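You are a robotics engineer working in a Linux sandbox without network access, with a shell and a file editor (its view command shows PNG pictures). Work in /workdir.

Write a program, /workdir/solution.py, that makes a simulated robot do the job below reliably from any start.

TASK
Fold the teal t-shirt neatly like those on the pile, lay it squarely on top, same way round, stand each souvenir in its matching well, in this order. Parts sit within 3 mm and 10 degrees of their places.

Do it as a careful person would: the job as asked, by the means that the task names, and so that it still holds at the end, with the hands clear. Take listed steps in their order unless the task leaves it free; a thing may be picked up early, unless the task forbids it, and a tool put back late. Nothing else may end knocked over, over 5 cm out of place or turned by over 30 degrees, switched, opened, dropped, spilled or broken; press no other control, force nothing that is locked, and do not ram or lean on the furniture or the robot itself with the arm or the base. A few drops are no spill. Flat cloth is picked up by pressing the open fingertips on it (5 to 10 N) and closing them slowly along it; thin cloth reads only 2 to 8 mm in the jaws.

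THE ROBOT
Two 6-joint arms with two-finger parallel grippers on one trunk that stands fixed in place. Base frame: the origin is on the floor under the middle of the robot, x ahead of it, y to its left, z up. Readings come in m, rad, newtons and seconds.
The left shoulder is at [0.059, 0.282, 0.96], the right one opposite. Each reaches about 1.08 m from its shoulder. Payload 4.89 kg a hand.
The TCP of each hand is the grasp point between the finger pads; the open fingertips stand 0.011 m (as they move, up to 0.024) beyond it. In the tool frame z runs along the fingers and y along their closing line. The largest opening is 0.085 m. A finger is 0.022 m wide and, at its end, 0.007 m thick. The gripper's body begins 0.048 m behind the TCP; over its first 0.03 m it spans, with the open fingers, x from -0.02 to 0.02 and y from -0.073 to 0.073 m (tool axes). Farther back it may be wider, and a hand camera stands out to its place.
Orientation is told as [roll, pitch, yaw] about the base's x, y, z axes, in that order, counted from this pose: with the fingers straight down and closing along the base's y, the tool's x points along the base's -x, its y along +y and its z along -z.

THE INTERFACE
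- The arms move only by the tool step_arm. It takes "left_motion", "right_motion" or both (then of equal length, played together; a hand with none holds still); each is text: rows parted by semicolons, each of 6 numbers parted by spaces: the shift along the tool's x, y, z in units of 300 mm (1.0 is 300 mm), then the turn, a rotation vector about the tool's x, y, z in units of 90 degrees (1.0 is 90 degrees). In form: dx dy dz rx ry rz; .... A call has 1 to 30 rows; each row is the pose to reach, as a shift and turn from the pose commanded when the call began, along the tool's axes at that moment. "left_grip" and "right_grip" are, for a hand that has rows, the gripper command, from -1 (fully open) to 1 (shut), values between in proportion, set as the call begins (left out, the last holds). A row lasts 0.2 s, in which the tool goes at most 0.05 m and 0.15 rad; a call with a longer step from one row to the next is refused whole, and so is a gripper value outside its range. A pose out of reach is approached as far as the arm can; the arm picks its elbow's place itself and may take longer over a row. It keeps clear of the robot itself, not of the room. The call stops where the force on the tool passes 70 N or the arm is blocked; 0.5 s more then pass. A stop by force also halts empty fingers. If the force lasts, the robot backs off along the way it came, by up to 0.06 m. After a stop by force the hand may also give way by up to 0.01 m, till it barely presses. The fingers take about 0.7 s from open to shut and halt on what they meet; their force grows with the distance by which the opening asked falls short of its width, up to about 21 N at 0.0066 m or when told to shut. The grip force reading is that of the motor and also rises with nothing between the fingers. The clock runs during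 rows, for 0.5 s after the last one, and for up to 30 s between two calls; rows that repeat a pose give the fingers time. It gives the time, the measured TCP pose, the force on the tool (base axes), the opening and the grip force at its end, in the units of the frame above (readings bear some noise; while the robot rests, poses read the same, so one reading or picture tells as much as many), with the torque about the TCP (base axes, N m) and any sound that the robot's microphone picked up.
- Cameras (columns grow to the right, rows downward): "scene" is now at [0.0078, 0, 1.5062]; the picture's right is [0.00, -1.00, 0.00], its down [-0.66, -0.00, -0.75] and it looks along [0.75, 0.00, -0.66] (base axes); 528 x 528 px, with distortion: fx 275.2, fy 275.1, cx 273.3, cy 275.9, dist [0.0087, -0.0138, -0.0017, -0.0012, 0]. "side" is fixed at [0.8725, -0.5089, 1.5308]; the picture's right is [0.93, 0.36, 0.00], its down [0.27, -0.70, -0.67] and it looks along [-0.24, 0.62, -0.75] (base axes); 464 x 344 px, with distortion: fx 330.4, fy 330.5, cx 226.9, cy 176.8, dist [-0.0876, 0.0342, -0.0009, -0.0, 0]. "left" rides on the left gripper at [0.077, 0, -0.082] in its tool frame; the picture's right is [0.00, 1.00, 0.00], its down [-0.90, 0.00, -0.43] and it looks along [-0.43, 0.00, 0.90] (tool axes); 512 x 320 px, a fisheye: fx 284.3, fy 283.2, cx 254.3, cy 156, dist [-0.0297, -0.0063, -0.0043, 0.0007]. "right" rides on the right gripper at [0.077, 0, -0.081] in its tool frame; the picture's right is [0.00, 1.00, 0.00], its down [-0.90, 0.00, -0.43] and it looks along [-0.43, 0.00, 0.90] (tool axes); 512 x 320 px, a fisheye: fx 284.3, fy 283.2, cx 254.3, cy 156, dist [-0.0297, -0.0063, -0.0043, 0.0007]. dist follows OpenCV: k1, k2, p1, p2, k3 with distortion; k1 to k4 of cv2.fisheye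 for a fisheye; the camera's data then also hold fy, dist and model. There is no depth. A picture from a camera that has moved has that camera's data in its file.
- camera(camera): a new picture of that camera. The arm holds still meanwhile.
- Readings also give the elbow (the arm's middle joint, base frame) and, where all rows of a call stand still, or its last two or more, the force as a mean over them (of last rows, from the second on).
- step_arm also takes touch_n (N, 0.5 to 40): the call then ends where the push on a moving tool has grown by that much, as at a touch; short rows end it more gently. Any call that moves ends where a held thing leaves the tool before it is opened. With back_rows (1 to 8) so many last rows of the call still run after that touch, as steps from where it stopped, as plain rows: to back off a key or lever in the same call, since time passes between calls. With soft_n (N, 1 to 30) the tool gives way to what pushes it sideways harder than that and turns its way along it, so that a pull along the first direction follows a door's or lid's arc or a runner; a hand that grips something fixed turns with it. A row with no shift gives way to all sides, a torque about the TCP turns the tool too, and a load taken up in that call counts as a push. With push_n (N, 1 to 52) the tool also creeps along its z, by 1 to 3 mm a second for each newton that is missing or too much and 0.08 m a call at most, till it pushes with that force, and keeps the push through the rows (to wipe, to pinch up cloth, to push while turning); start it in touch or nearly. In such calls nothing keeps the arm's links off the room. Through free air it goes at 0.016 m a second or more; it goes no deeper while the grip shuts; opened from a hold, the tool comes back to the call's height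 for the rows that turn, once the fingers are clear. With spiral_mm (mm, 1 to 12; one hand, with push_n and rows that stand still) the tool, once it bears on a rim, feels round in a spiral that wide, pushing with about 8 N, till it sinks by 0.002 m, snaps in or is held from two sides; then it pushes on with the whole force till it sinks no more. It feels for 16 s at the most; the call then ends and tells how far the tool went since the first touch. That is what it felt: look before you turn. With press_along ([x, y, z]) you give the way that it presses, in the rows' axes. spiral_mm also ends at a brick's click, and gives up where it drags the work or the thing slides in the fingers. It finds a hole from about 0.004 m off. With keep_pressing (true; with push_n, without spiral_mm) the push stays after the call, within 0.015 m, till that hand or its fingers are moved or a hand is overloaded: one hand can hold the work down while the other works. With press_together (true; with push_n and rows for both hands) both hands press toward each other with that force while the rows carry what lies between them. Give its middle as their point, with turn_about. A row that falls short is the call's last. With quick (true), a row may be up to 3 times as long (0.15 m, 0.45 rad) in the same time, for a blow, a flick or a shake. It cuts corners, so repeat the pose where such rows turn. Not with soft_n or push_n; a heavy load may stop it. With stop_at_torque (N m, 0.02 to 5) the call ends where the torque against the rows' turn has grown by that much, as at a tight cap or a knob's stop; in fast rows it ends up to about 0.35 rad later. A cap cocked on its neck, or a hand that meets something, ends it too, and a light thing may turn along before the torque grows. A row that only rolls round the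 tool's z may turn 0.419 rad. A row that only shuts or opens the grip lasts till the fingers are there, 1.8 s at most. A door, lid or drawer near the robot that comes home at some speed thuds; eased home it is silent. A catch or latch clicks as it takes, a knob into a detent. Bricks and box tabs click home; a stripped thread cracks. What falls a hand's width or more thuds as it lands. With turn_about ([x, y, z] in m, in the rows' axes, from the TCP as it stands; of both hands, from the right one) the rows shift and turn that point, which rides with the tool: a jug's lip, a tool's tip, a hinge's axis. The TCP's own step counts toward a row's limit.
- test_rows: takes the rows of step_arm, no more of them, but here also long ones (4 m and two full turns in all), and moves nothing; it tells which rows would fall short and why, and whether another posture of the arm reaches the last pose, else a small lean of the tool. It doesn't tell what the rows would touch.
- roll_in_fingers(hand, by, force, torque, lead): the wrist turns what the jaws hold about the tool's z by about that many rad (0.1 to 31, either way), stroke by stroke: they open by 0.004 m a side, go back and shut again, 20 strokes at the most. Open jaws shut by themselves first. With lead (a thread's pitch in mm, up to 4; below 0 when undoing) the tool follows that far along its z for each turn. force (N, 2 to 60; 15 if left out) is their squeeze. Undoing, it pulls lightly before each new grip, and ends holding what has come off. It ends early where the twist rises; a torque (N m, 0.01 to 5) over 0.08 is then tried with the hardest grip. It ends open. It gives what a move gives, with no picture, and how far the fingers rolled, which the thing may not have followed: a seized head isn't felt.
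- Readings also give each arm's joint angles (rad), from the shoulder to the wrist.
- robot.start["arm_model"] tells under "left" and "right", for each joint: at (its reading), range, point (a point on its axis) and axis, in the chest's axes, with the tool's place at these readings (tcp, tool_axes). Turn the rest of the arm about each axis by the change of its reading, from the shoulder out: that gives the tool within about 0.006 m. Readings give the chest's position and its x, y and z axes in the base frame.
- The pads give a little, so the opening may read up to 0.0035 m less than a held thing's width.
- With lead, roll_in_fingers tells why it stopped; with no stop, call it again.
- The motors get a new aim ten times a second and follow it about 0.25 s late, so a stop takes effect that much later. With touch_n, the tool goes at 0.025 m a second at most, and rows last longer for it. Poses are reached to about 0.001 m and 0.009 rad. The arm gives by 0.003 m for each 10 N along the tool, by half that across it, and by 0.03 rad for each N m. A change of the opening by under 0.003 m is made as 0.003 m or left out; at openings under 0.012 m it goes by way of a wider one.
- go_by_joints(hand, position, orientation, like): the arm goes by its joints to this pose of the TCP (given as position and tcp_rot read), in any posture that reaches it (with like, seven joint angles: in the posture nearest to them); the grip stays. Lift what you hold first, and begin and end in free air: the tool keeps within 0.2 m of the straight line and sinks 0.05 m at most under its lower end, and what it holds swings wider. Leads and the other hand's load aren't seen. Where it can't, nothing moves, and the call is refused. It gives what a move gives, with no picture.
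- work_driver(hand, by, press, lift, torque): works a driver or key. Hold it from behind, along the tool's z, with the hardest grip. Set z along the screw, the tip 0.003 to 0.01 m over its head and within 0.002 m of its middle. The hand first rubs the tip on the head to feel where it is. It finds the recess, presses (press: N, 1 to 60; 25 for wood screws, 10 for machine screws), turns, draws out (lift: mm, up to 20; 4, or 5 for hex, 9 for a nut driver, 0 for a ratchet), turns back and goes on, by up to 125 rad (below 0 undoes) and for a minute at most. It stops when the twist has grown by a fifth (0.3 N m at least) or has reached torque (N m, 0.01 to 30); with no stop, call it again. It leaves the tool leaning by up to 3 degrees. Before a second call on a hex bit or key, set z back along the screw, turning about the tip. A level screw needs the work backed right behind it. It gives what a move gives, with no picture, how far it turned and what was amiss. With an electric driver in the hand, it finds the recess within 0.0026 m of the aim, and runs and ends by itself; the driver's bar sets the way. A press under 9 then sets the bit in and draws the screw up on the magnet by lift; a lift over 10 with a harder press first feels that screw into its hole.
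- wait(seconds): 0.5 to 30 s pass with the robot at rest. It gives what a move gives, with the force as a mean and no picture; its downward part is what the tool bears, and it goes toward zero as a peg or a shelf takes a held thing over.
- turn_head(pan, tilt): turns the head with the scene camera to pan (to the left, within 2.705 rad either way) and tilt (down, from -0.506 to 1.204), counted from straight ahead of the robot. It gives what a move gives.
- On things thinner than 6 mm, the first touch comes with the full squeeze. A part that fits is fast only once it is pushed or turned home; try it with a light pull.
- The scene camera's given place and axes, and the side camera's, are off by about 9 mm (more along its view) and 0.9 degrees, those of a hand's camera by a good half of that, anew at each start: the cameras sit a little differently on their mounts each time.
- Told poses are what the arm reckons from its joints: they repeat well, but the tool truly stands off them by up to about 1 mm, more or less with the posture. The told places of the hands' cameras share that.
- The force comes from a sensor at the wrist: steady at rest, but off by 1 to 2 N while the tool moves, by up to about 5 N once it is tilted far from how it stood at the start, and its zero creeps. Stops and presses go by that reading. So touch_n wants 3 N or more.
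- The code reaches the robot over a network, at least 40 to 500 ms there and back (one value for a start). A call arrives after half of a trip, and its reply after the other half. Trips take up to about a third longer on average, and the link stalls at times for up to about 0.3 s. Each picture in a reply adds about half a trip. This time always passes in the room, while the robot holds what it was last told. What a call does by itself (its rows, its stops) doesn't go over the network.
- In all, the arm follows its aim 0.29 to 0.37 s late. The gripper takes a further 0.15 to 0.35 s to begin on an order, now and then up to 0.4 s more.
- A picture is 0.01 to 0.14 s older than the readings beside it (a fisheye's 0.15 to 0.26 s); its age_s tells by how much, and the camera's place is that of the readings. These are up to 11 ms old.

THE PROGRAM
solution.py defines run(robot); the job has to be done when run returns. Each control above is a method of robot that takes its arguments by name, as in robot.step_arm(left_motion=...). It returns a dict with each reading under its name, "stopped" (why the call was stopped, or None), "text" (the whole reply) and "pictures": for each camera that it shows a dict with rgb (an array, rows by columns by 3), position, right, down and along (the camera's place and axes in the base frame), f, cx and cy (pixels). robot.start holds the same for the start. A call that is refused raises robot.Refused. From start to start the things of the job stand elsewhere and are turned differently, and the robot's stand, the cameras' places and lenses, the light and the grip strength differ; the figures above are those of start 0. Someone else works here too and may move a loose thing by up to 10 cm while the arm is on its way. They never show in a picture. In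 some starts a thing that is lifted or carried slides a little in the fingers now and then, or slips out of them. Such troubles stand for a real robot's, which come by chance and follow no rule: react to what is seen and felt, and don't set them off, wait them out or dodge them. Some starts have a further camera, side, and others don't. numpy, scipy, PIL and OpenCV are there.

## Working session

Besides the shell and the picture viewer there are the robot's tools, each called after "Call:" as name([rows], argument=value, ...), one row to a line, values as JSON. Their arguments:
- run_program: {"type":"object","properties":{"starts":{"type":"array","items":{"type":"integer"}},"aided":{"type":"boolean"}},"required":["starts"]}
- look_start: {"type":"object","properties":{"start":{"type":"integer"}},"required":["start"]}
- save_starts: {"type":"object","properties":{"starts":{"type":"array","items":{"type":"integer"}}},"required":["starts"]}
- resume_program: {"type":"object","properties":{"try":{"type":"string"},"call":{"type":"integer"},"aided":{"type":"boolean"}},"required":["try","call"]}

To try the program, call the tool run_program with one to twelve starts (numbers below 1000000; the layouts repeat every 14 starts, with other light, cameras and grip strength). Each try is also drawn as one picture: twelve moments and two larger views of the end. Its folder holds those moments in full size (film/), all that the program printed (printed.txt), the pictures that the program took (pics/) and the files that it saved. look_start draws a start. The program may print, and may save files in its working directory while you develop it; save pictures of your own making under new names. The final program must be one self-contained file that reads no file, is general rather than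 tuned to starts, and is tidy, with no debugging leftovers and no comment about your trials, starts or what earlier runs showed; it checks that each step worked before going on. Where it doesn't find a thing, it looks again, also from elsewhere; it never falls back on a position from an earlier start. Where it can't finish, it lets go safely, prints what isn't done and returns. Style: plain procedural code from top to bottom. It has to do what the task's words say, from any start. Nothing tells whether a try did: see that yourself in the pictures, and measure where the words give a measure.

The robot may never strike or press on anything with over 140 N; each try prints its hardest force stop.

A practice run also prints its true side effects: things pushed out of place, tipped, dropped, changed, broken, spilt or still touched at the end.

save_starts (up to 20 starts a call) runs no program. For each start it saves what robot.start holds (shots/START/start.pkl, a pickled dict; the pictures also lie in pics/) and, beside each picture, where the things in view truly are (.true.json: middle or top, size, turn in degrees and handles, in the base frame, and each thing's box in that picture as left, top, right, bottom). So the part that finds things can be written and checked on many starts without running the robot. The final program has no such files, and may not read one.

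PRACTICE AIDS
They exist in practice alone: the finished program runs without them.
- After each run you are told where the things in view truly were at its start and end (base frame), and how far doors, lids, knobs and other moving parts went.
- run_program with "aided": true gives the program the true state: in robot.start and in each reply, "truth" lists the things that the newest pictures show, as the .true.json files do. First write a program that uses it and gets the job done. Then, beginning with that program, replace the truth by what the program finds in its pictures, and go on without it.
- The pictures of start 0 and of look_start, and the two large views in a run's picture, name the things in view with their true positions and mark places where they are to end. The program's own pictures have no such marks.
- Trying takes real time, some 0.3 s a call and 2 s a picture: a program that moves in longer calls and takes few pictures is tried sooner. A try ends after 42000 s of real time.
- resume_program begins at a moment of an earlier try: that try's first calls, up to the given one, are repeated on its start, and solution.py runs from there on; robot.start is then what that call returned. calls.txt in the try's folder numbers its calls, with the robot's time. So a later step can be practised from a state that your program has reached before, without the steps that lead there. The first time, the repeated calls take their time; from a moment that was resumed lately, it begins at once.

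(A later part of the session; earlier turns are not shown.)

Call:
run_program(starts=[0,1,2,3,4,5,6,7,8,9,10,11], aided=true)

```text
start 0: the program ran to its end; ended at 283 s after 147 calls; force stops 0; side effects: none; picture: runs/014_start0/film.png
truly, at the start (base frame, m): teal t-shirt middle [0.744, -0.255, 0.766], its own corners (two of the hem, then the upper outer ends) [[0.692, -0.284, 0.746], [0.713, -0.235, 0.742], [0.758, -0.288, 0.741], [0.727, -0.11, 0.747]], the middle of its top edge [0.78, -0.213, 0.742], 20% lying open; souvenir stand middle [0.896, 0.136, 0.747], turned -163.0 degrees; white souvenir pawn middle [0.691, 0.142, 0.762], turned -91.0 degrees; yellow souvenir cube middle [0.836, 0.264, 0.752], turned 6.0 degrees; red souvenir house middle [0.809, 0.013, 0.758], turned -1.0 degrees; purple souvenir tower middle [0.677, 0.294, 0.767], turned 101.0 degrees; orange souvenir vase middle [0.708, -0.007, 0.763], turned 61.0 degrees
truly, at the end (base frame, m): teal t-shirt middle [0.855, -0.009, 0.751], its own corners (two of the hem, then the upper outer ends) [[0.989, 0.018, 0.773], [1.011, -0.022, 0.764], [0.763, -0.071, 0.765], [0.725, 0.009, 0.759]], the middle of its top edge [0.647, 0.022, 0.742], 47% lying open; souvenir stand middle [0.931, 0.356, 0.747], turned -163.0 degrees; white souvenir pawn middle [0.615, 0.456, 0.762], turned -90.0 degrees; yellow souvenir cube middle [0.615, 0.396, 0.752], turned 3.0 degrees; red souvenir house middle [0.615, 0.336, 0.758], turned 2.0 degrees; purple souvenir tower middle [0.677, 0.294, 0.767], turned 101.0 degrees; orange souvenir vase middle [0.675, 0.351, 0.763], turned 61.0 degrees
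FAILED half Setback('the shirt is out of reach')

start 1: the program ran to its end; ended at 261 s after 140 calls; force stops 0; side effects: od tee is still touched; picture: runs/014_start1/film.png
truly, at the start (base frame, m): teal t-shirt middle [0.861, -0.228, 0.766], its own corners (two of the hem, then the upper outer ends) [[0.818, -0.27, 0.746], [0.825, -0.217, 0.742], [0.882, -0.255, 0.741], [0.804, -0.094, 0.747]], the middle of its top edge [0.883, -0.177, 0.742], 20% lying open; souvenir stand middle [0.885, 0.235, 0.747], turned -54.0 degrees; white souvenir pawn middle [0.821, 0.095, 0.762], turned 174.0 degrees; yellow souvenir cube middle [0.729, 0.234, 0.752], turned 75.0 degrees; red souvenir house middle [1.028, -0.001, 0.758], turned 112.0 degrees; purple souvenir tower middle [0.764, -0.145, 0.767], turned 67.0 degrees; orange souvenir vase middle [0.749, -0.033, 0.763], turned 11.0 degrees
truly, at the end (base frame, m): teal t-shirt middle [0.716, -0.011, 1.058], its own corners (two of the hem, then the upper outer ends) [[0.683, 0.154, 1.262], [0.689, -0.19, 1.281], [0.682, -0.18, 0.905], [0.674, 0.161, 0.926]], the middle of its top edge [0.717, 0.004, 0.834], 12% lying open; souvenir stand middle [0.929, 0.357, 0.747], turned -54.0 degrees; white souvenir pawn middle [0.735, 0.366, 0.762], turned 173.0 degrees; yellow souvenir cube middle [0.675, 0.396, 0.752], turned 75.0 degrees; red souvenir house middle [0.661, 0.335, 0.758], turned 150.0 degrees; purple souvenir tower middle [0.678, 0.455, 0.767], turned 80.0 degrees; orange souvenir vase middle [0.72, 0.306, 0.763], turned 12.0 degrees
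print shows

start 2: the program ran to its end; ended at 383 s after 210 calls; force stops 0; side effects: od pile was pushed out of place; picture: runs/014_start2/film.png
truly, at the start (base frame, m): teal t-shirt middle [0.873, -0.325, 0.766], its own corners (two of the hem, then the upper outer ends) [[0.825, -0.36, 0.746], [0.84, -0.308, 0.742], [0.891, -0.355, 0.741], [0.838, -0.183, 0.747]], the middle of its top edge [0.904, -0.278, 0.742], 20% lying open; souvenir stand middle [0.934, 0.164, 0.747], turned -143.0 degrees; white souvenir pawn middle [0.77, -0.024, 0.762], turned -117.0 degrees; yellow souvenir cube middle [0.857, -0.127, 0.752], turned 142.0 degrees; red souvenir house middle [0.676, 0.246, 0.758], turned -102.0 degrees; purple souvenir tower middle [0.791, 0.022, 0.767], turned -4.0 degrees; orange souvenir vase middle [0.773, 0.111, 0.763], turned -160.0 degrees
truly, at the end (base frame, m): teal t-shirt middle [0.684, -0.309, 0.792], its own corners (two of the hem, then the upper outer ends) [[0.813, -0.166, 0.781], [0.874, -0.343, 0.771], [0.682, -0.369, 0.787], [0.682, -0.309, 0.789]], the middle of its top edge [0.753, -0.261, 0.787], 35% lying open; souvenir stand middle [0.93, 0.355, 0.747], turned -142.0 degrees; white souvenir pawn middle [0.622, 0.456, 0.762], turned -117.0 degrees; yellow souvenir cube middle [0.606, 0.396, 0.752], turned 150.0 degrees; red souvenir house middle [0.591, 0.335, 0.758], turned -102.0 degrees; purple souvenir tower middle [0.681, 0.395, 0.767], turned -2.0 degrees; orange souvenir vase middle [0.651, 0.336, 0.763], turned -160.0 degrees; folded teal t-shirt middle [0.734, -0.306, 0.75], turned -76.0 degrees
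done 380.1

start 3: the program ran to its end; ended at 339 s after 221 calls; force stops 0; side effects: od pile was pushed out of place; picture: runs/014_start3/film.png
truly, at the start (base frame, m): teal t-shirt middle [0.753, -0.377, 0.766], its own corners (two of the hem, then the upper outer ends) [[0.693, -0.38, 0.746], [0.734, -0.345, 0.742], [0.75, -0.412, 0.741], [0.801, -0.239, 0.747]], the middle of its top edge [0.804, -0.355, 0.742], 20% lying open; souvenir stand middle [0.933, 0.16, 0.747], turned -130.0 degrees; white souvenir pawn middle [0.686, 0.164, 0.762], turned -30.0 degrees; yellow souvenir cube middle [0.819, -0.02, 0.752], turned 137.0 degrees; red souvenir house middle [0.707, 0.067, 0.758], turned -5.0 degrees; purple souvenir tower middle [0.745, 0.243, 0.767], turned 96.0 degrees; orange souvenir vase middle [0.723, -0.155, 0.763], turned -95.0 degrees
truly, at the end (base frame, m): teal t-shirt middle [0.691, -0.304, 0.791], its own corners (two of the hem, then the upper outer ends) [[0.825, -0.143, 0.742], [0.834, -0.358, 0.783], [0.713, -0.404, 0.798], [0.674, -0.28, 0.787]], the middle of its top edge [0.758, -0.281, 0.787], 37% lying open; souvenir stand middle [0.929, 0.356, 0.747], turned -130.0 degrees; white souvenir pawn middle [0.671, 0.379, 0.762], turned -30.0 degrees; yellow souvenir cube middle [0.598, 0.395, 0.752], turned 145.0 degrees; red souvenir house middle [0.596, 0.334, 0.758], turned -5.0 degrees; purple souvenir tower middle [0.642, 0.439, 0.767], turned 91.0 degrees; orange souvenir vase middle [0.657, 0.319, 0.763], turned -96.0 degrees; folded teal t-shirt middle [0.721, -0.293, 0.771], turned -83.0 degrees; folded teal t-shirt middle [0.736, -0.3, 0.75], turned -86.0 degrees
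done 338.1

start 4: the program ran to its end; ended at 345 s after 245 calls; force stops 0; side effects: od pile was pushed out of place; picture: runs/014_start4/film.png
truly, at the start (base frame, m): teal t-shirt middle [0.742, -0.218, 0.766], its own corners (two of the hem, then the upper outer ends) [[0.685, -0.236, 0.746], [0.716, -0.192, 0.742], [0.748, -0.253, 0.741], [0.755, -0.073, 0.747]], the middle of its top edge [0.786, -0.184, 0.742], 20% lying open; souvenir stand middle [0.774, 0.062, 0.747], turned 11.0 degrees; white souvenir pawn middle [0.856, 0.294, 0.762], turned 96.0 degrees; yellow souvenir cube middle [0.687, 0.196, 0.752], turned -104.0 degrees; red souvenir house middle [0.925, 0.181, 0.758], turned -4.0 degrees; purple souvenir tower middle [0.923, -0.034, 0.767], turned -161.0 degrees; orange souvenir vase middle [0.614, 0.033, 0.763], turned 38.0 degrees
truly, at the end (base frame, m): teal t-shirt middle [0.673, -0.284, 0.792], its own corners (two of the hem, then the upper outer ends) [[0.825, -0.162, 0.79], [0.853, -0.341, 0.79], [0.622, -0.36, 0.79], [0.607, -0.226, 0.792]], the middle of its top edge [0.763, -0.272, 0.787], 34% lying open; souvenir stand middle [0.929, 0.354, 0.747], turned 11.0 degrees; white souvenir pawn middle [0.651, 0.335, 0.762], turned 95.0 degrees; yellow souvenir cube middle [0.591, 0.395, 0.752], turned -103.0 degrees; red souvenir house middle [0.592, 0.336, 0.758], turned -3.0 degrees; purple souvenir tower middle [0.651, 0.395, 0.767], turned -157.0 degrees; orange souvenir vase middle [0.592, 0.458, 0.763], turned -47.0 degrees; folded teal t-shirt middle [0.72, -0.277, 0.771], turned -83.0 degrees; folded teal t-shirt middle [0.734, -0.279, 0.75], turned -85.0 degrees
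done 344.4

start 5: the program ran to its end; ended at 324 s after 215 calls; force stops 0; side effects: od pile was pushed out of place; od pile was pushed out of place; picture: runs/014_start5/film.png
truly, at the start (base frame, m): teal t-shirt middle [0.836, -0.254, 0.766], its own corners (two of the hem, then the upper outer ends) [[0.779, -0.273, 0.746], [0.809, -0.228, 0.742], [0.843, -0.288, 0.741], [0.846, -0.109, 0.747]], the middle of its top edge [0.879, -0.219, 0.742], 21% lying open; souvenir stand middle [0.927, 0.188, 0.747], turned -145.0 degrees; white souvenir pawn middle [0.689, 0.013, 0.762], turned -130.0 degrees; yellow souvenir cube middle [0.709, 0.223, 0.752], turned 115.0 degrees; red souvenir house middle [0.786, 0.151, 0.758], turned -64.0 degrees; purple souvenir tower middle [0.72, 0.13, 0.767], turned -17.0 degrees; orange souvenir vase middle [0.65, 0.092, 0.763], turned 89.0 degrees
truly, at the end (base frame, m): teal t-shirt middle [0.69, -0.021, 0.756], its own corners (two of the hem, then the upper outer ends) [[0.551, 0.025, 0.728], [0.565, -0.066, 0.765], [0.681, -0.138, 0.745], [0.688, 0.012, 0.753]], the middle of its top edge [0.615, -0.017, 0.742], 28% lying open; souvenir stand middle [0.93, 0.355, 0.747], turned -145.0 degrees; white souvenir pawn middle [0.612, 0.41, 0.762], turned -130.0 degrees; yellow souvenir cube middle [0.611, 0.336, 0.752], turned 119.0 degrees; red souvenir house middle [0.671, 0.409, 0.758], turned -63.0 degrees; purple souvenir tower middle [0.674, 0.349, 0.767], turned -15.0 degrees; orange souvenir vase middle [0.612, 0.471, 0.763], turned 89.0 degrees; folded teal t-shirt middle [0.725, -0.283, 0.771], turned -72.0 degrees; folded teal t-shirt middle [0.773, -0.369, 0.75], turned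 -74.0 degrees
FAILED fetch Setback('cannot find the pile')

start 6: the program ran to its end; ended at 240 s after 154 calls; force stops 0; side effects: none; picture: runs/014_start6/film.png
truly, at the start (base frame, m): teal t-shirt middle [0.754, -0.257, 0.766], its own corners (two of the hem, then the upper outer ends) [[0.713, -0.301, 0.746], [0.719, -0.247, 0.742], [0.777, -0.284, 0.741], [0.695, -0.124, 0.747]], the middle of its top edge [0.776, -0.206, 0.742], 20% lying open; souvenir stand middle [0.897, 0.117, 0.747], turned 65.0 degrees; white souvenir pawn middle [0.736, 0.244, 0.762], turned -51.0 degrees; yellow souvenir cube middle [0.808, 0.228, 0.752], turned 91.0 degrees; red souvenir house middle [0.641, 0.013, 0.758], turned -78.0 degrees; purple souvenir tower middle [0.657, 0.287, 0.767], turned -132.0 degrees; orange souvenir vase middle [0.642, 0.14, 0.763], turned 129.0 degrees
truly, at the end (base frame, m): teal t-shirt middle [0.861, -0.01, 0.751], its own corners (two of the hem, then the upper outer ends) [[0.997, 0.017, 0.762], [0.995, -0.048, 0.76], [0.759, -0.077, 0.766], [0.737, 0.01, 0.76]], the middle of its top edge [0.661, 0.018, 0.742], 43% lying open; souvenir stand middle [0.929, 0.355, 0.747], turned 65.0 degrees; white souvenir pawn middle [0.675, 0.396, 0.762], turned -51.0 degrees; yellow souvenir cube middle [0.615, 0.409, 0.752], turned 91.0 degrees; red souvenir house middle [0.615, 0.336, 0.758], turned -78.0 degrees; purple souvenir tower middle [0.615, 0.471, 0.767], turned -122.0 degrees; orange souvenir vase middle [0.676, 0.335, 0.763], turned 129.0 degrees
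FAILED half Setback('the shirt is out of reach')

start 7: the program ran to its end; ended at 331 s after 236 calls; force stops 0; side effects: od pile was pushed out of place; picture: runs/014_start7/film.png
truly, at the start (base frame, m): teal t-shirt middle [0.835, -0.301, 0.766], its own corners (two of the hem, then the upper outer ends) [[0.785, -0.334, 0.746], [0.802, -0.283, 0.742], [0.851, -0.332, 0.741], [0.805, -0.158, 0.747]], the middle of its top edge [0.867, -0.255, 0.742], 20% lying open; souvenir stand middle [0.894, 0.064, 0.747], turned 99.0 degrees; white souvenir pawn middle [0.864, -0.193, 0.762], turned -167.0 degrees; yellow souvenir cube middle [0.727, 0.041, 0.752], turned 64.0 degrees; red souvenir house middle [0.684, 0.149, 0.758], turned -83.0 degrees; purple souvenir tower middle [0.738, 0.204, 0.767], turned 44.0 degrees; orange souvenir vase middle [0.753, -0.107, 0.763], turned -84.0 degrees
truly, at the end (base frame, m): teal t-shirt middle [0.693, -0.287, 0.787], its own corners (two of the hem, then the upper outer ends) [[0.845, -0.117, 0.745], [0.85, -0.353, 0.781], [0.704, -0.432, 0.766], [0.678, -0.271, 0.789]], the middle of its top edge [0.764, -0.255, 0.788], 39% lying open; souvenir stand middle [0.929, 0.356, 0.747], turned 99.0 degrees; white souvenir pawn middle [0.722, 0.305, 0.762], turned -167.0 degrees; yellow souvenir cube middle [0.617, 0.396, 0.752], turned 64.0 degrees; red souvenir house middle [0.617, 0.334, 0.758], turned -82.0 degrees; purple souvenir tower middle [0.677, 0.335, 0.767], turned 41.0 degrees; orange souvenir vase middle [0.693, 0.411, 0.763], turned -84.0 degrees; folded teal t-shirt middle [0.742, -0.291, 0.75], turned -83.0 degrees
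done 330.3

start 8: the program ran to its end; ended at 279 s after 202 calls; force stops 0; side effects: od pile was pushed out of place; picture: runs/014_start8/film.png
truly, at the start (base frame, m): teal t-shirt middle [0.85, -0.216, 0.766], its own corners (two of the hem, then the upper outer ends) [[0.805, -0.255, 0.746], [0.815, -0.202, 0.742], [0.87, -0.245, 0.741], [0.803, -0.078, 0.747]], the middle of its top edge [0.876, -0.167, 0.742], 20% lying open; souvenir stand middle [0.823, 0.086, 0.747], turned -4.0 degrees; white souvenir pawn middle [0.82, 0.266, 0.762], turned 59.0 degrees; yellow souvenir cube middle [0.883, 0.304, 0.752], turned 54.0 degrees; red souvenir house middle [0.711, 0.308, 0.758], turned -83.0 degrees; purple souvenir tower middle [0.64, 0.168, 0.767], turned 102.0 degrees; orange souvenir vase middle [0.636, 0.23, 0.763], turned 82.0 degrees; folded teal t-shirt middle [0.745, -0.529, 0.771], turned -77.0 degrees; folded teal t-shirt middle [0.758, -0.528, 0.75], turned -80.0 degrees
truly, at the end (base frame, m): teal t-shirt middle [0.687, -0.307, 0.792], its own corners (two of the hem, then the upper outer ends) [[0.807, -0.17, 0.781], [0.847, -0.416, 0.748], [0.721, -0.355, 0.79], [0.686, -0.282, 0.786]], the middle of its top edge [0.772, -0.23, 0.797], 33% lying open; souvenir stand middle [0.929, 0.352, 0.747], turned -4.0 degrees; white souvenir pawn middle [0.652, 0.32, 0.762], turned 60.0 degrees; yellow souvenir cube middle [0.591, 0.334, 0.752], turned 54.0 degrees; red souvenir house middle [0.711, 0.308, 0.758], turned -83.0 degrees; purple souvenir tower middle [0.591, 0.456, 0.767], turned 91.0 degrees; orange souvenir vase middle [0.605, 0.396, 0.763], turned 82.0 degrees; folded teal t-shirt middle [0.712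, -0.302, 0.771], turned -76.0 degrees; folded teal t-shirt middle [0.727, -0.304, 0.75], turned -79.0 degrees
done 278.6

start 9: the program ran to its end; ended at 344 s after 216 calls; force stops 0; side effects: od pile was pushed out of place; picture: runs/014_start9/film.png
truly, at the start (base frame, m): teal t-shirt middle [0.826, -0.127, 0.766], its own corners (two of the hem, then the upper outer ends) [[0.766, -0.125, 0.746], [0.81, -0.094, 0.742], [0.821, -0.162, 0.741], [0.886, 0.006, 0.747]], the middle of its top edge [0.879, -0.109, 0.742], 20% lying open; souvenir stand middle [0.845, 0.183, 0.747], turned -108.0 degrees; white souvenir pawn middle [0.733, 0.337, 0.762], turned -16.0 degrees; yellow souvenir cube middle [0.638, 0.005, 0.752], turned -35.0 degrees; red souvenir house middle [0.721, 0.276, 0.758], turned -120.0 degrees; purple souvenir tower middle [0.63, 0.242, 0.767], turned 35.0 degrees; orange souvenir vase middle [0.826, 0.339, 0.763], turned -170.0 degrees; folded teal t-shirt middle [0.854, -0.488, 0.771], turned -58.0 degrees
truly, at the end (base frame, m): teal t-shirt middle [0.692, -0.292, 0.785], its own corners (two of the hem, then the upper outer ends) [[0.772, -0.17, 0.752], [0.863, -0.405, 0.748], [0.704, -0.332, 0.786], [0.736, -0.154, 0.757]], the middle of its top edge [0.769, -0.286, 0.791], 39% lying open; souvenir stand middle [0.928, 0.356, 0.747], turned -108.0 degrees; white souvenir pawn middle [0.733, 0.337, 0.762], turned -16.0 degrees; yellow souvenir cube middle [0.615, 0.335, 0.752], turned -33.0 degrees; red souvenir house middle [0.614, 0.454, 0.758], turned -119.0 degrees; purple souvenir tower middle [0.675, 0.32, 0.767], turned 34.0 degrees; orange souvenir vase middle [0.63, 0.395, 0.763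], turned -170.0 degrees; folded teal t-shirt middle [0.728, -0.292, 0.75], turned -78.0 degrees
done 342.4

start 10: the program ran to its end; ended at 314 s after 217 calls; force stops 0; side effects: od pile was pushed out of place; picture: runs/014_start10/film.png
truly, at the start (base frame, m): teal t-shirt middle [0.825, -0.372, 0.766], its own corners (two of the hem, then the upper outer ends) [[0.767, -0.389, 0.746], [0.799, -0.345, 0.742], [0.83, -0.407, 0.741], [0.841, -0.227, 0.747]], the middle of its top edge [0.869, -0.339, 0.742], 20% lying open; souvenir stand middle [0.869, 0.124, 0.747], turned 100.0 degrees; white souvenir pawn middle [0.857, -0.002, 0.762], turned -74.0 degrees; yellow souvenir cube middle [0.611, -0.056, 0.752], turned 96.0 degrees; red souvenir house middle [0.747, 0.219, 0.758], turned 76.0 degrees; purple souvenir tower middle [0.666, 0.046, 0.767], turned 58.0 degrees; orange souvenir vase middle [0.637, 0.136, 0.763], turned 144.0 degrees
truly, at the end (base frame, m): teal t-shirt middle [0.687, -0.294, 0.793], its own corners (two of the hem, then the upper outer ends) [[0.848, -0.183, 0.775], [0.864, -0.312, 0.785], [0.662, -0.358, 0.795], [0.686, -0.285, 0.789]], the middle of its top edge [0.764, -0.285, 0.791], 32% lying open; souvenir stand middle [0.93, 0.353, 0.747], turned 100.0 degrees; white souvenir pawn middle [0.605, 0.452, 0.762], turned -74.0 degrees; yellow souvenir cube middle [0.621, 0.392, 0.752], turned 92.0 degrees; red souvenir house middle [0.607, 0.334, 0.758], turned 75.0 degrees; purple souvenir tower middle [0.682, 0.394, 0.767], turned 61.0 degrees; orange souvenir vase middle [0.666, 0.332, 0.763], turned 144.0 degrees; folded teal t-shirt middle [0.72, -0.287, 0.771], turned -81.0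 degrees; folded teal t-shirt middle [0.735, -0.29, 0.75], turned -84.0 degrees
done 313.3

start 11: the program ran to its end; ended at 389 s after 247 calls; force stops 0; side effects: od pile was pushed out of place; od pile was pushed out of place; od tee is still touched; picture: runs/014_start11/film.png
truly, at the start (base frame, m): teal t-shirt middle [0.748, -0.418, 0.766], its own corners (two of the hem, then the upper outer ends) [[0.689, -0.425, 0.746], [0.727, -0.387, 0.742], [0.749, -0.453, 0.741], [0.787, -0.277, 0.747]], the middle of its top edge [0.798, -0.392, 0.742], 21% lying open; souvenir stand middle [0.858, -0.077, 0.747], turned 115.0 degrees; white souvenir pawn middle [0.664, 0.009, 0.762], turned -45.0 degrees; yellow souvenir cube middle [1.024, 0.005, 0.752], turned -155.0 degrees; red souvenir house middle [0.732, -0.113, 0.758], turned -95.0 degrees; purple souvenir tower middle [0.612, -0.113, 0.767], turned -46.0 degrees; orange souvenir vase middle [0.806, 0.099, 0.763], turned 23.0 degrees; folded teal t-shirt middle [0.812, -0.707, 0.771], turned -77.0 degrees
truly, at the end (base frame, m): teal t-shirt middle [0.645, 0.051, 0.953], its own corners (two of the hem, then the upper outer ends) [[0.626, 0.127, 0.788], [0.644, -0.016, 0.786], [0.671, 0.002, 0.956], [0.647, 0.06, 0.935]], the middle of its top edge [0.68, 0.022, 0.868], 8% lying open; souvenir stand middle [0.93, 0.354, 0.747], turned 115.0 degrees; white souvenir pawn middle [0.723, 0.319, 0.762], turned -45.0 degrees; yellow souvenir cube middle [0.664, 0.334, 0.752], turned -114.0 degrees; red souvenir house middle [0.604, 0.335, 0.758], turned -96.0 degrees; purple souvenir tower middle [0.783, 0.335, 0.767], turned -34.0 degrees; orange souvenir vase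 middle [0.708, 0.38, 0.763], turned 23.0 degrees; folded teal t-shirt middle [0.727, -0.296, 0.771], turned -74.0 degrees
FAILED lay Setback('the arms were held up')
```

```bash
cd /workdir; for k in 2 3; do echo "=== $k"; sed -n '/== rope/,$p' runs/014_start$k/log.txt | cut -c1-260; done
```

```text
=== 2
[136.1|251] == rope
[147.5|275] corner right [0.83, -0.186, 0.0] [0.8275, -0.1805, 0.0] [0.0601, -0.9982, 0.0]
[147.5|275]   nearest corner 3 [0.0105, -0.0025, 0.747]
[150.0|299] press [4.4] [-0.7]
[151.4|331] press [5.6] [-1.785]
[157.9|505]    off right 0.006 0.0102 [-0.4, -0.5, 9.3]
[157.9|505] closed {'right': (0.0043, 9.3, 6.5)}
[159.2|542] lifted {'right': 0.0043}
[164.4|680]   view hang {'centre': [0.766, -0.314, 1.06], 'top_z': 1.38, 'own_corners': [[0.781, -0.296, 0.972], [0.77, -0.314, 0.809], [0.806, -0.356, 0.85], [0.782, -0.289, 1.376]], 'lies_open': 0.13, 'neck': [0.801, -0.231, 1.097]}
[180.1|849]   view rope {'centre': [0.804, -0.027, 0.755], 'top_z': 0.784, 'own_corners': [[0.82, -0.092, 0.747], [0.811, -0.203, 0.742], [0.838, -0.216, 0.741], [0.834, 0.266, 0.749]], 'lies_open': 0.37, 'neck': [0.821, 0.029, 0.742]}
[180.1|849] tips 0.5034
[187.4|861] corner left [0.824, 0.268, 0.0] [0.828, 0.265, 0.0] [-0.0855, -0.9963, 0.0]
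[187.4|861]   nearest corner 3 [0.006, 0.001, 0.749]
[187.4|863] corner right [0.844, -0.235, 0.0] [0.8488, -0.2434, 0.0] [-0.4203, 0.9074, 0.0]
[187.4|863]   nearest corner 2 [-0.0108, 0.0274, 0.741]
[190.5|891] press [0.9, 1.8] [-0.7, -0.7]
[191.9|932] press [5.9, 5.3] [-3.01, -2.695]
[195.6|1044]    off left 0.0058 0.0044 [-1.7, 0.2, 10.0]
[195.6|1044]    off right 0.0061 0.0071 [-2.3, -1.4, 11.6]
[195.6|1044] closed {'left': (0.0041, 10.0, 23.1), 'right': (0.0051, 11.6, 22.6)}
[196.8|1086] lifted {'left': 0.0041, 'right': 0.0051}
[201.4|1241] before taut 0.4734 [-0.9, -4.0, -0.4] [-0.7, 3.5, -0.5]
[203.1|1295]    !! False stopped in row 4 (right hand): the force on the tool changed by as much as was asked; the  []
[203.1|1295] taut 0.4835 [-0.7, -4.8, -0.3] [-0.6, 4.0, -0.5] 0.0041 0.0049
[203.1|1324]   view taut {'centre': [0.773, -0.047, 1.054], 'top_z': 1.165, 'own_corners': [[0.793, 0.095, 0.831], [0.759, -0.216, 0.833], [0.776, -0.265, 1.13], [0.768, 0.242, 1.129]], 'lies_open': 0.12, 'neck': [0.789, -0.021, 1.057]}
[217.6|1672]   view spread {'centre': [0.879, -0.039, 0.746], 'top_z': 0.768, 'own_corners': [[0.663, 0.111, 0.742], [0.653, -0.213, 0.75], [0.948, -0.265, 0.741], [0.995, 0.231, 0.751]], 'lies_open': 0.69, 'neck': [0.884, -0.01, 0.742]}
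[217.6|1672] hem? 0.3245 1.0221 0.0
[222.4|1679] corner left [0.6603, 0.115, 0.0] [0.6659, 0.1174, 0.0] [0.7372, -0.6757, 0.0]
[222.4|1679]   nearest corner 0 [-0.0029, -0.0064, 0.742]
[222.4|1682] corner right [0.6526, -0.2094, 0.0] [0.6582, -0.2078, 0.0] [0.7381, 0.6747, 0.0]
[222.4|1682]   nearest corner 1 [-0.0052, -0.0052, 0.75]
[225.5|1708] press [9.2, 7.9] [-0.7, -0.7]
[231.9|1893]    off left 0.0055 0.0133 [-0.2, -2.1, 13.9]
[231.9|1893] closed {'left': (0.0049, 13.9, 23.2), 'right': (0.0035, 12.8, 6.1)}
[233.2|1934] lifted {'left': 0.0049, 'right': 0.0027}
[238.4|2044] before taut 0.2895 [-1.0, -0.8, -0.1] [-1.3, 0.2, -1.2]
[240.3|2079]    !! False stopped in row 5 (right hand): the force on the tool changed by as much as was asked; the  []
[240.3|2079] taut 0.3146 [-0.9, -2.2, -0.1] [-1.1, 2.0, -1.1] 0.0049 0.0027
[240.3|2097]   view taut {'centre': [0.718, -0.002, 1.057], 'top_z': 1.291, 'own_corners': [[0.696, 0.142, 1.262], [0.686, -0.189, 1.267], [0.683, -0.2, 0.912], [0.69, 0.125, 0.918]], 'lies_open': 0.12, 'neck': [0.714, 0.021, 0.836]}
[240.3|2108] print 0.0
[240.3|2108] == foldhem
[249.8|2307]   view laid {'centre': [0.822, -0.001, 0.746], 'top_z': 0.773, 'own_corners': [[1.004, 0.135, 0.75], [0.997, -0.18, 0.762], [0.687, -0.234, 0.741], [0.684, 0.15, 0.757]], 'lies_open': 0.81, 'neck': [0.604, 0.024, 0.743]}
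[257.9|2550]    off left 0.0056 0.0088 [-0.3, -0.4, 0.6]
[260.2|2634] == sides
[263.1|2658]   view sides {'centre': [0.835, -0.007, 0.748], 'top_z': 0.792, 'own_corners': [[0.99, 0.028, 0.773], [0.979, -0.03, 0.764], [0.715, -0.229, 0.743], [0.712, 0.147, 0.757]], 'lies_open': 0.66, 'neck': [0.619, 0.029, 0.745]}
[263.1|2658] side left most 0.2071 at 0.3043 0.19
[263.1|2658] side right most 0.2309 at 0.2925 0.19
[270.6|2704] press [8.3, 3.0] [-0.7, -0.7]
[272.1|2754] press [8.3, 5.2] [-0.42, -2.275]
[278.6|3076]    off left 0.0072 0.0117 [-0.7, 0.2, 12.0]
[278.6|3076]    off right 0.0071 0.0081 [0.2, -0.1, 11.2]
[278.6|3076] closed {'left': (0.0051, 12.0, 14.9), 'right': (0.0049, 11.2, 3.5)}
[279.8|3136] lifted {'left': 0.0051, 'right': 0.0043}
[282.9|3319]   view turned {'centre': [0.835, -0.011, 0.751], 'top_z': 0.791, 'own_corners': [[0.988, 0.027, 0.772], [0.979, -0.027, 0.758], [0.739, -0.058, 0.756], [0.714, 0.007, 0.769]], 'lies_open': 0.44, 'neck': [0.62, 0.022, 0.742]}
[290.6|3495]   view sides {'centre': [0.835, -0.013, 0.751], 'top_z': 0.791, 'own_corners': [[0.988, 0.027, 0.772], [0.979, -0.027, 0.76], [0.733, -0.071, 0.76], [0.711, -0.006, 0.762]], 'lies_open': 0.45, 'neck': [0.621, 0.019, 0.742]}
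[290.6|3495] == half
[290.6|3495] half [1.042, -0.0271, 0.0] [-0.998, 0.0633, -0.0] length 0.4295 {'left': array([1.0280868 , 0.03782172, 0.        ]), 'right': array([ 1.01995002, -0.09036313,  0.        ])}
[297.7|3592]    off left 0.0108 0.0153 [-1.5, -1.4, 14.1]
[297.7|3592] press [13.2, 4.1] [-0.7, -0.7]
[299.1|3652]    off left 0.0092 0.015 [-1.8, -0.8, 12.2]
[299.1|3652]    off right 0.0054 0.0089 [-1.5, 0.4, 5.1]
[299.1|3652] press [11.3, 5.7] [1.295, -1.89]
[300.6|3714]    off left 0.0081 0.0134 [-0.8, -0.7, 11.1]
[300.6|3714]    off right 0.0058 0.0095 [-1.9, -0.2, 6.4]
[300.6|3714] press [10.2, 7.0] [2.625, -2.52]
[303.0|3820]    off right 0.0092 0.0163 [-1.7, 1.7, 9.7]
[303.0|3820] closed {'left': (0.0027, 4.8, 22.5), 'right': (0.0043, 9.7, 22.3)}
[304.2|3867] lifted {'left': 0.0027, 'right': 0.0043}
[309.3|4120]   view halved {'centre': [0.692, -0.014, 0.757], 'top_z': 0.793, 'own_corners': [[0.558, 0.07, 0.742], [0.58, -0.016, 0.742], [0.712, -0.072, 0.76], [0.696, -0.015, 0.755]], 'lies_open': 0.24, 'neck': [0.616, 0.024, 0.742]}
[316.6|4284]   view packet {'centre': [0.693, -0.014, 0.757], 'top_z': 0.793, 'own_corners': [[0.554, 0.055, 0.73], [0.571, -0.01, 0.742], [0.714, -0.072, 0.761], [0.697, -0.016, 0.755]], 'lies_open': 0.26, 'neck': [0.616, 0.024, 0.742]}
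[316.6|4284] == fetch
[324.9|4305] pile fit 0.0022 [0.8468, -0.6138, 0.446] 0.16030000150203705 False
[324.9|4305]   see pile [0.8467, -0.6138, 0.4458] err [-2.3, 1.2] 0.5 tilt 0
[329.5|4321]    !! False stopped in row 5 (right hand): the force on the tool changed by as much as was asked; the  []
[329.5|4321] drag [0.8467, -0.6138, 0.4458] [0.7127, -0.2714, 0.2708] rise -0.0006 [-0.9, -1.0, -0.1]
[333.7|4352] dragged [0.0009, -0.0007, -0.0045] [0.5, -3.4, 5.4]
[337.8|4379] pile fit 0.0021 [0.7164, -0.3041, 0.2806] 0.16130000352859497 False
[337.8|4379]   see pile [0.7166, -0.3042, 0.2849] err [-3.4, -0.2] 0.3 tilt 0
[337.8|4379] staged [-0.0034, -0.0142, -0.0151]
[337.8|4379] == lay
[337.8|4379] packet [0.7814, -0.0205, 0.0] [-0.9991, 0.0434, -0.0] 0.2262 0.2005
[344.7|4479]    off left 0.0068 0.0074 [-0.9, -0.3, 7.8]
[344.7|4479] press [7.3, 13.1] [-0.7, -0.7]
[346.1|4558]    off left 0.0068 0.0074 [-0.9, 0.0, 8.0]
[346.1|4558] press [7.5, 10.0] [-0.77, 1.26]
[349.4|4743]    off left 0.0109 0.0121 [-1.1, 0.4, 14.5]
[349.4|4743]    off right 0.0075 0.0053 [-3.3, -1.1, 18.0]
[349.4|4743] closed {'left': (0.0084, 14.5, 22.5), 'right': (0.0084, 18.0, 23.2)}
[350.9|4819]    off left 0.0109 0.0121 [-1.0, 0.3, 14.4]
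[350.9|4819]    off right 0.0075 0.0053 [-3.4, -1.1, 17.8]
[350.9|4819] closed {'left': (0.0084, 14.4, 22.8), 'right': (0.0084, 17.8, 23.3)}
[352.3|4892]    off left 0.0109 0.0121 [-1.0, 0.2, 14.1]
[352.3|4892]    off right 0.0075 0.0053 [-3.7, -1.0, 17.9]
[352.3|4892] closed {'left': (0.0084, 14.1, 22.8), 'right': (0.0084, 17.9, 22.7)}
[353.6|4958] lifted {'left': 0.0081, 'right': 0.0076}
[358.1|5221]   view packet {'centre': [0.677, -0.009, 0.941], 'top_z': 1.048, 'own_corners': [[0.683, 0.092, 0.773], [0.667, -0.097, 0.753], [0.673, -0.063, 0.959], [0.681, -0.008, 0.945]], 'lies_open': 0.08, 'neck': [0.697, 0.02, 0.856]}
[364.1|5443]   view over {'centre': [0.861, -0.257, 0.97], 'top_z': 1.071, 'own_corners': [[0.854, -0.173, 0.799], [0.887, -0.32, 0.777], [0.872, -0.315, 0.985], [0.871, -0.252, 0.974]], 'lies_open': 0.09, 'neck': [0.88, -0.221, 0.894]}
[368.1|5589]   view laying {'centre': [0.771, -0.283, 0.849], 'top_z': 0.938, 'own_corners': [[0.844, -0.16, 0.743], [0.892, -0.33, 0.742], [0.766, -0.345, 0.852], [0.757, -0.285, 0.839]], 'lies_open': 0.21, 'neck': [0.808, -0.242, 0.789]}
[372.1|5698]    off left 0.0053 0.0063 [-0.1, 0.1, 1.9]
[372.1|5734]   view lain {'centre': [0.684, -0.309, 0.793], 'top_z': 0.82, 'own_corners': [[0.813, -0.167, 0.781], [0.874, -0.343, 0.771], [0.681, -0.369, 0.788], [0.682, -0.309, 0.789]], 'lies_open': 0.34, 'neck': [0.752, -0.261, 0.789]}
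[375.2|5794]    off left 0.005 0.0104 [-0.4, -0.2, 0.9]
[377.4|5841] == result
[380.1|5858]   view result {'centre': [0.684, -0.309, 0.792], 'top_z': 0.817, 'own_corners': [[0.813, -0.166, 0.781], [0.874, -0.343, 0.771], [0.682, -0.369, 0.787], [0.682, -0.309, 0.789]], 'lies_open': 0.35, 'neck': [0.753, -0.261, 0.787]}
=== 3
[115.8|210] == rope
[125.6|232] corner right [0.79, -0.232, 0.0] [0.7912, -0.2288, 0.0] [-0.2807, -0.9598, 0.0]
[125.6|232]   nearest corner 3 [0.0098, -0.0102, 0.747]
[127.5|249] press [5.6] [-0.7]
[130.4|313]    off right 0.0053 0.0072 [-0.2, -0.5, 8.4]
[130.4|313] closed {'right': (0.0033, 8.4, 33.4)}
[131.4|338] lifted {'right': 0.0033}
[136.0|462]   view hang {'centre': [0.764, -0.295, 1.058], 'top_z': 1.38, 'own_corners': [[0.751, -0.323, 0.973], [0.801, -0.25, 0.807], [0.752, -0.341, 0.847], [0.78, -0.289, 1.373]], 'lies_open': 0.13, 'neck': [0.83, -0.274, 1.097]}
[150.0|636]   view rope {'centre': [0.785, -0.02, 0.753], 'top_z': 0.776, 'own_corners': [[0.753, -0.103, 0.755], [0.781, -0.214, 0.742], [0.75, -0.252, 0.746], [0.833, 0.265, 0.752]], 'lies_open': 0.4, 'neck': [0.876, -0.01, 0.744]}
[150.0|636] tips 0.5337
[155.1|650] corner left [0.828, 0.276, 0.0] [0.8307, 0.2767, 0.0] [-0.2209, -0.9753, 0.0]
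[155.1|650]   nearest corner 3 [0.0023, -0.0117, 0.752]
[155.1|651] corner right [0.7452, -0.2512, 0.0] [0.7432, -0.2542, 0.0] [-0.0754, 0.9972, 0.0]
[155.1|651]   nearest corner 2 [0.0068, 0.0022, 0.746]
[158.1|695] press [3.6, 6.1] [-0.7, -0.7]
[159.3|721] press [5.9, 5.9] [-2.065, -1.19]
[162.5|815]    off left 0.0051 0.0041 [-2.6, 0.3, 11.2]
[162.5|815]    off right 0.006 0.0056 [-1.8, 0.0, 10.2]
[162.5|815] closed {'left': (0.0033, 11.2, 33.8), 'right': (0.004, 10.2, 24.6)}
[163.6|849] lifted {'left': 0.0033, 'right': 0.004}
[168.2|977] before taut 0.5 [-0.8, -3.4, -1.0] [-0.4, 2.9, -0.4]
[169.7|1018]    !! False stopped in row 4 (left hand): the force on the tool changed by as much as was asked; the c []
[169.7|1018] taut 0.5161 [0.0, -5.2, -1.0] [0.0, 4.5, -0.3] 0.0033 0.004
[169.7|1032]   view taut {'centre': [0.776, -0.01, 1.029], 'top_z': 1.152, 'own_corners': [[0.774, 0.14, 0.787], [0.776, -0.178, 0.802], [0.769, -0.293, 1.126], [0.779, 0.242, 1.143]], 'lies_open': 0.13, 'neck': [0.794, -0.007, 1.067]}
[179.5|1290]    off left 0.0051 0.0077 [-0.8, -0.6, 0.0]
[183.3|1318]   view spread {'centre': [0.873, -0.055, 0.746], 'top_z': 0.775, 'own_corners': [[0.651, 0.13, 0.742], [0.636, -0.205, 0.745], [0.956, -0.309, 0.745], [0.996, 0.198, 0.741]], 'lies_open': 0.75, 'neck': [0.909, -0.065, 0.742]}
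[183.3|1318] hem? 0.3323 1.0371 0.0
[186.7|1325] corner left [0.6516, 0.1304, 0.0] [0.6552, 0.1288, 0.0] [0.6784, -0.7347, 0.0]
[186.7|1325]   nearest corner 0 [-0.0042, 0.0012, 0.742]
[186.7|1327] corner right [0.6346, -0.2014, 0.0] [0.6409, -0.2024, 0.0] [0.7305, 0.6829, 0.0]
[186.7|1327]   nearest corner 1 [-0.0049, -0.0026, 0.745]
[188.8|1349] press [9.2, 8.4] [-0.7, -0.7]
[195.0|1519]    off left 0.006 0.0055 [-0.7, -1.6, 12.7]
[195.0|1519]    off right 0.0064 0.0102 [-1.8, 2.0, 13.6]
[195.0|1519] closed {'left': (0.0036, 12.7, 34.1), 'right': (0.0056, 13.6, 4.3)}
[196.6|1562] lifted {'left': 0.0036, 'right': 0.0036}
[201.3|1668] before taut 0.2973 [-1.0, -1.0, -1.4] [-0.7, 0.5, -0.2]
[203.2|1706]    !! False stopped in row 5 (right hand): the force on the tool changed by as much as was asked; the  []
[203.2|1706] taut 0.327 [-0.7, -2.5, -1.5] [-0.5, 3.5, 0.2] 0.0036 0.0036
[203.2|1719]   view taut {'centre': [0.719, -0.014, 1.061], 'top_z': 1.292, 'own_corners': [[0.69, 0.153, 1.261], [0.687, -0.196, 1.268], [0.682, -0.174, 0.908], [0.685, 0.141, 0.918]], 'lies_open': 0.12, 'neck': [0.716, -0.008, 0.837]}
[203.2|1726] print 0.0
[203.2|1726] == foldhem
[211.4|1924]   view laid {'centre': [0.83, -0.011, 0.745], 'top_z': 0.772, 'own_corners': [[1.002, 0.147, 0.751], [1.0, -0.187, 0.759], [0.701, -0.261, 0.75], [0.686, 0.154, 0.749]], 'lies_open': 0.84, 'neck': [0.61, 0.005, 0.742]}
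[215.1|1990] == flat
[217.7|2001]   view flat {'centre': [0.831, -0.013, 0.745], 'top_z': 0.769, 'own_corners': [[1.001, 0.132, 0.752], [1.001, -0.191, 0.759], [0.701, -0.261, 0.75], [0.689, 0.154, 0.749]], 'lies_open': 0.84, 'neck': [0.611, 0.005, 0.743]}
[217.7|2001] spots {'left': array([0.68706256, 0.17365429, 0.        ]), 'right': array([ 0.67533374, -0.18215244,  0.        ])}
[223.4|2030] press [8.0, 6.9] [-0.7, -0.7]
[229.6|2210]    off left 0.0065 0.015 [0.8, -3.4, 11.5]
[229.6|2210]    off right 0.0055 0.0036 [0.6, 1.4, 10.4]
[229.6|2210] closed {'left': (0.0036, 11.5, 13.9), 'right': (0.0043, 10.4, 4.1)}
[230.6|2237] lifted {'left': 0.0033, 'right': 0.0043}
[234.0|2342]   view turned {'centre': [0.821, -0.012, 0.749], 'top_z': 0.778, 'own_corners': [[0.989, 0.108, 0.758], [0.97, -0.184, 0.76], [0.668, -0.087, 0.765], [0.685, 0.024, 0.751]], 'lies_open': 0.56, 'neck': [0.607, 0.002, 0.742]}
[237.4|2426] == flat
[240.3|2448]   view flat {'centre': [0.821, -0.012, 0.748], 'top_z': 0.776, 'own_corners': [[0.988, 0.113, 0.756], [0.971, -0.185, 0.759], [0.668, -0.098, 0.763], [0.695, 0.01, 0.755]], 'lies_open': 0.58, 'neck': [0.607, 0.002, 0.742]}
[240.3|2448] spots {'left': array([1.00040927, 0.11830963, 0.        ]), 'right': array([ 0.99090032, -0.17015502,  0.        ])}
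[246.3|2498] press [4.6, 6.1] [-0.7, -0.7]
[247.5|2555] press [5.3, 6.4] [-1.715, -1.19]
[251.0|2713]    off left 0.0066 0.0098 [0.2, -4.3, 9.0]
[251.0|2713]    off right 0.0066 0.0063 [0.5, 4.2, 9.9]
[251.0|2713] closed {'left': (0.0053, 9.0, 33.7), 'right': (0.0043, 9.9, 33.9)}
[252.2|2761] lifted {'left': 0.0053, 'right': 0.0043}
[255.2|2921]   view turned {'centre': [0.823, -0.011, 0.749], 'top_z': 0.79, 'own_corners': [[0.98, 0.059, 0.766], [0.983, -0.068, 0.773], [0.671, -0.098, 0.762], [0.698, 0.01, 0.755]], 'lies_open': 0.48, 'neck': [0.609, 0.002, 0.742]}
[259.7|3095] == sides
[262.6|3142]   view sides {'centre': [0.823, -0.011, 0.75], 'top_z': 0.791, 'own_corners': [[0.974, 0.071, 0.779], [0.999, -0.027, 0.76], [0.671, -0.098, 0.762], [0.698, 0.01, 0.755]], 'lies_open': 0.5, 'neck': [0.609, 0.002, 0.742]}
[262.6|3142] == half
[262.6|3142] half [1.03, -0.0138, 0.0] [-0.9996, 0.0283, -0.0] length 0.4298 {'left': array([1.01443195, 0.07241581, 0.        ]), 'right': array([ 1.00967724, -0.09560742,  0.        ])}
[268.0|3221]    off left 0.0066 0.01 [-1.6, -0.3, 8.9]
[268.0|3221]    off right 0.0066 0.0081 [-1.0, 1.6, 10.9]
[268.0|3221] press [9.7, 10.3] [-0.7, -0.7]
[270.2|3326]    off left 0.0078 0.0163 [-2.6, -4.6, 10.6]
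[270.2|3326]    off right 0.0104 0.0155 [-2.1, 4.8, 15.4]
[270.2|3326] closed {'left': (0.0053, 10.6, 34.4), 'right': (0.0063, 15.4, 33.7)}
[271.2|3378] lifted {'left': 0.0053, 'right': 0.0059}
[276.0|3639]   view halved {'centre': [0.664, -0.015, 0.755], 'top_z': 0.788, 'own_corners': [[0.543, 0.098, 0.774], [0.574, -0.046, 0.765], [0.647, -0.095, 0.756], [0.69, 0.005, 0.751]], 'lies_open': 0.27, 'neck': [0.603, 0.009, 0.742]}
[282.1|3896]   view packet {'centre': [0.659, -0.016, 0.741], 'top_z': 0.785, 'own_corners': [[0.569, 0.125, 0.628], [0.559, -0.101, 0.639], [0.645, -0.095, 0.755], [0.688, 0.005, 0.75]], 'lies_open': 0.29, 'neck': [0.6, 0.011, 0.742]}
[282.1|3896] == fetch
[288.6|3916] pile fit 0.0022 [0.7808, -0.6164, 0.1485] 0.15880000591278076 False
[288.6|3916]   see pile [0.7809, -0.6165, 0.1497] err [-0.1, -2.5] 0.6 tilt 0
[292.5|3931]    !! False stopped in row 5 (right hand): the force on the tool changed by as much as was asked; the  []
[292.5|3931] drag [0.7809, -0.6165, 0.1497] [0.7163, -0.2703, 0.1497] rise -0.0015 [0.0, 0.1, 0.2]
[296.3|3962] dragged [0.0004, -0.0013, -0.0047] [0.0, -4.1, 6.7]
[299.5|3981] pile fit 0.0019 [0.7211, -0.2963, 0.1076] 0.16019999980926514 False
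[299.5|3981]   see pile [0.7211, -0.2963, 0.1076] err [0.1, -3.3] -0.8 tilt 0
[299.5|3981] staged [0.0011, -0.0063, -0.0421]
[299.5|3981] == lay
[299.5|3981] packet [0.753, -0.0119, 0.0] [-0.9996, 0.0278, -0.0] 0.1865 0.24
[304.9|4126] press [6.6, 14.0] [-0.7, -0.7]
[306.1|4189] press [7.0, 4.7] [-1.015, 1.575]
[307.3|4247] press [7.0, 5.4] [-1.19, 0.595]
[313.4|4613]    off left 0.0073 0.006 [-0.6, -0.7, 12.1]
[313.4|4613]    off right 0.0083 0.0114 [1.7, -0.8, 19.9]
[313.4|4613] closed {'left': (0.0059, 12.1, 33.5), 'right': (0.0073, 19.9, 12.2)}
[314.6|4688]    off left 0.0073 0.006 [-0.6, -0.6, 12.0]
[314.6|4688]    off right 0.0083 0.0114 [1.9, -0.7, 19.7]
[314.6|4688] closed {'left': (0.0059, 12.0, 34.1), 'right': (0.0073, 19.7, 11.7)}
[315.8|4763]    off left 0.0073 0.006 [-0.6, -0.6, 12.2]
[315.8|4763]    off right 0.0083 0.0114 [2.0, -0.8, 19.8]
[315.8|4763] closed {'left': (0.0059, 12.2, 34.1), 'right': (0.0073, 19.8, 12.0)}
[316.8|4822] lifted {'left': 0.0059, 'right': 0.0073}
[320.3|5030]   view packet {'centre': [0.646, -0.013, 0.934], 'top_z': 1.044, 'own_corners': [[0.634, 0.111, 0.742], [0.629, -0.098, 0.748], [0.648, -0.097, 0.922], [0.656, 0.006, 0.954]], 'lies_open': 0.09, 'neck': [0.672, 0.005, 0.863]}
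[325.3|5245]   view over {'centre': [0.864, -0.285, 0.961], 'top_z': 1.064, 'own_corners': [[0.847, -0.143, 0.763], [0.83, -0.359, 0.783], [0.902, -0.382, 0.956], [0.867, -0.251, 0.975]], 'lies_open': 0.15, 'neck': [0.908, -0.263, 0.908]}
[328.7|5383]   view laying {'centre': [0.777, -0.295, 0.846], 'top_z': 0.93, 'own_corners': [[0.836, -0.14, 0.742], [0.838, -0.36, 0.782], [0.793, -0.394, 0.83], [0.754, -0.266, 0.842]], 'lies_open': 0.21, 'neck': [0.814, -0.273, 0.791]}
[331.6|5510]   view lain {'centre': [0.691, -0.304, 0.791], 'top_z': 0.815, 'own_corners': [[0.825, -0.143, 0.742], [0.834, -0.358, 0.783], [0.712, -0.404, 0.798], [0.674, -0.28, 0.788]], 'lies_open': 0.37, 'neck': [0.757, -0.28, 0.788]}
[335.9|5612] == result
[338.1|5625]   view result {'centre': [0.691, -0.304, 0.791], 'top_z': 0.816, 'own_corners': [[0.825, -0.143, 0.742], [0.834, -0.358, 0.783], [0.713, -0.404, 0.798], [0.674, -0.28, 0.787]], 'lies_open': 0.37, 'neck': [0.758, -0.281, 0.787]}
```

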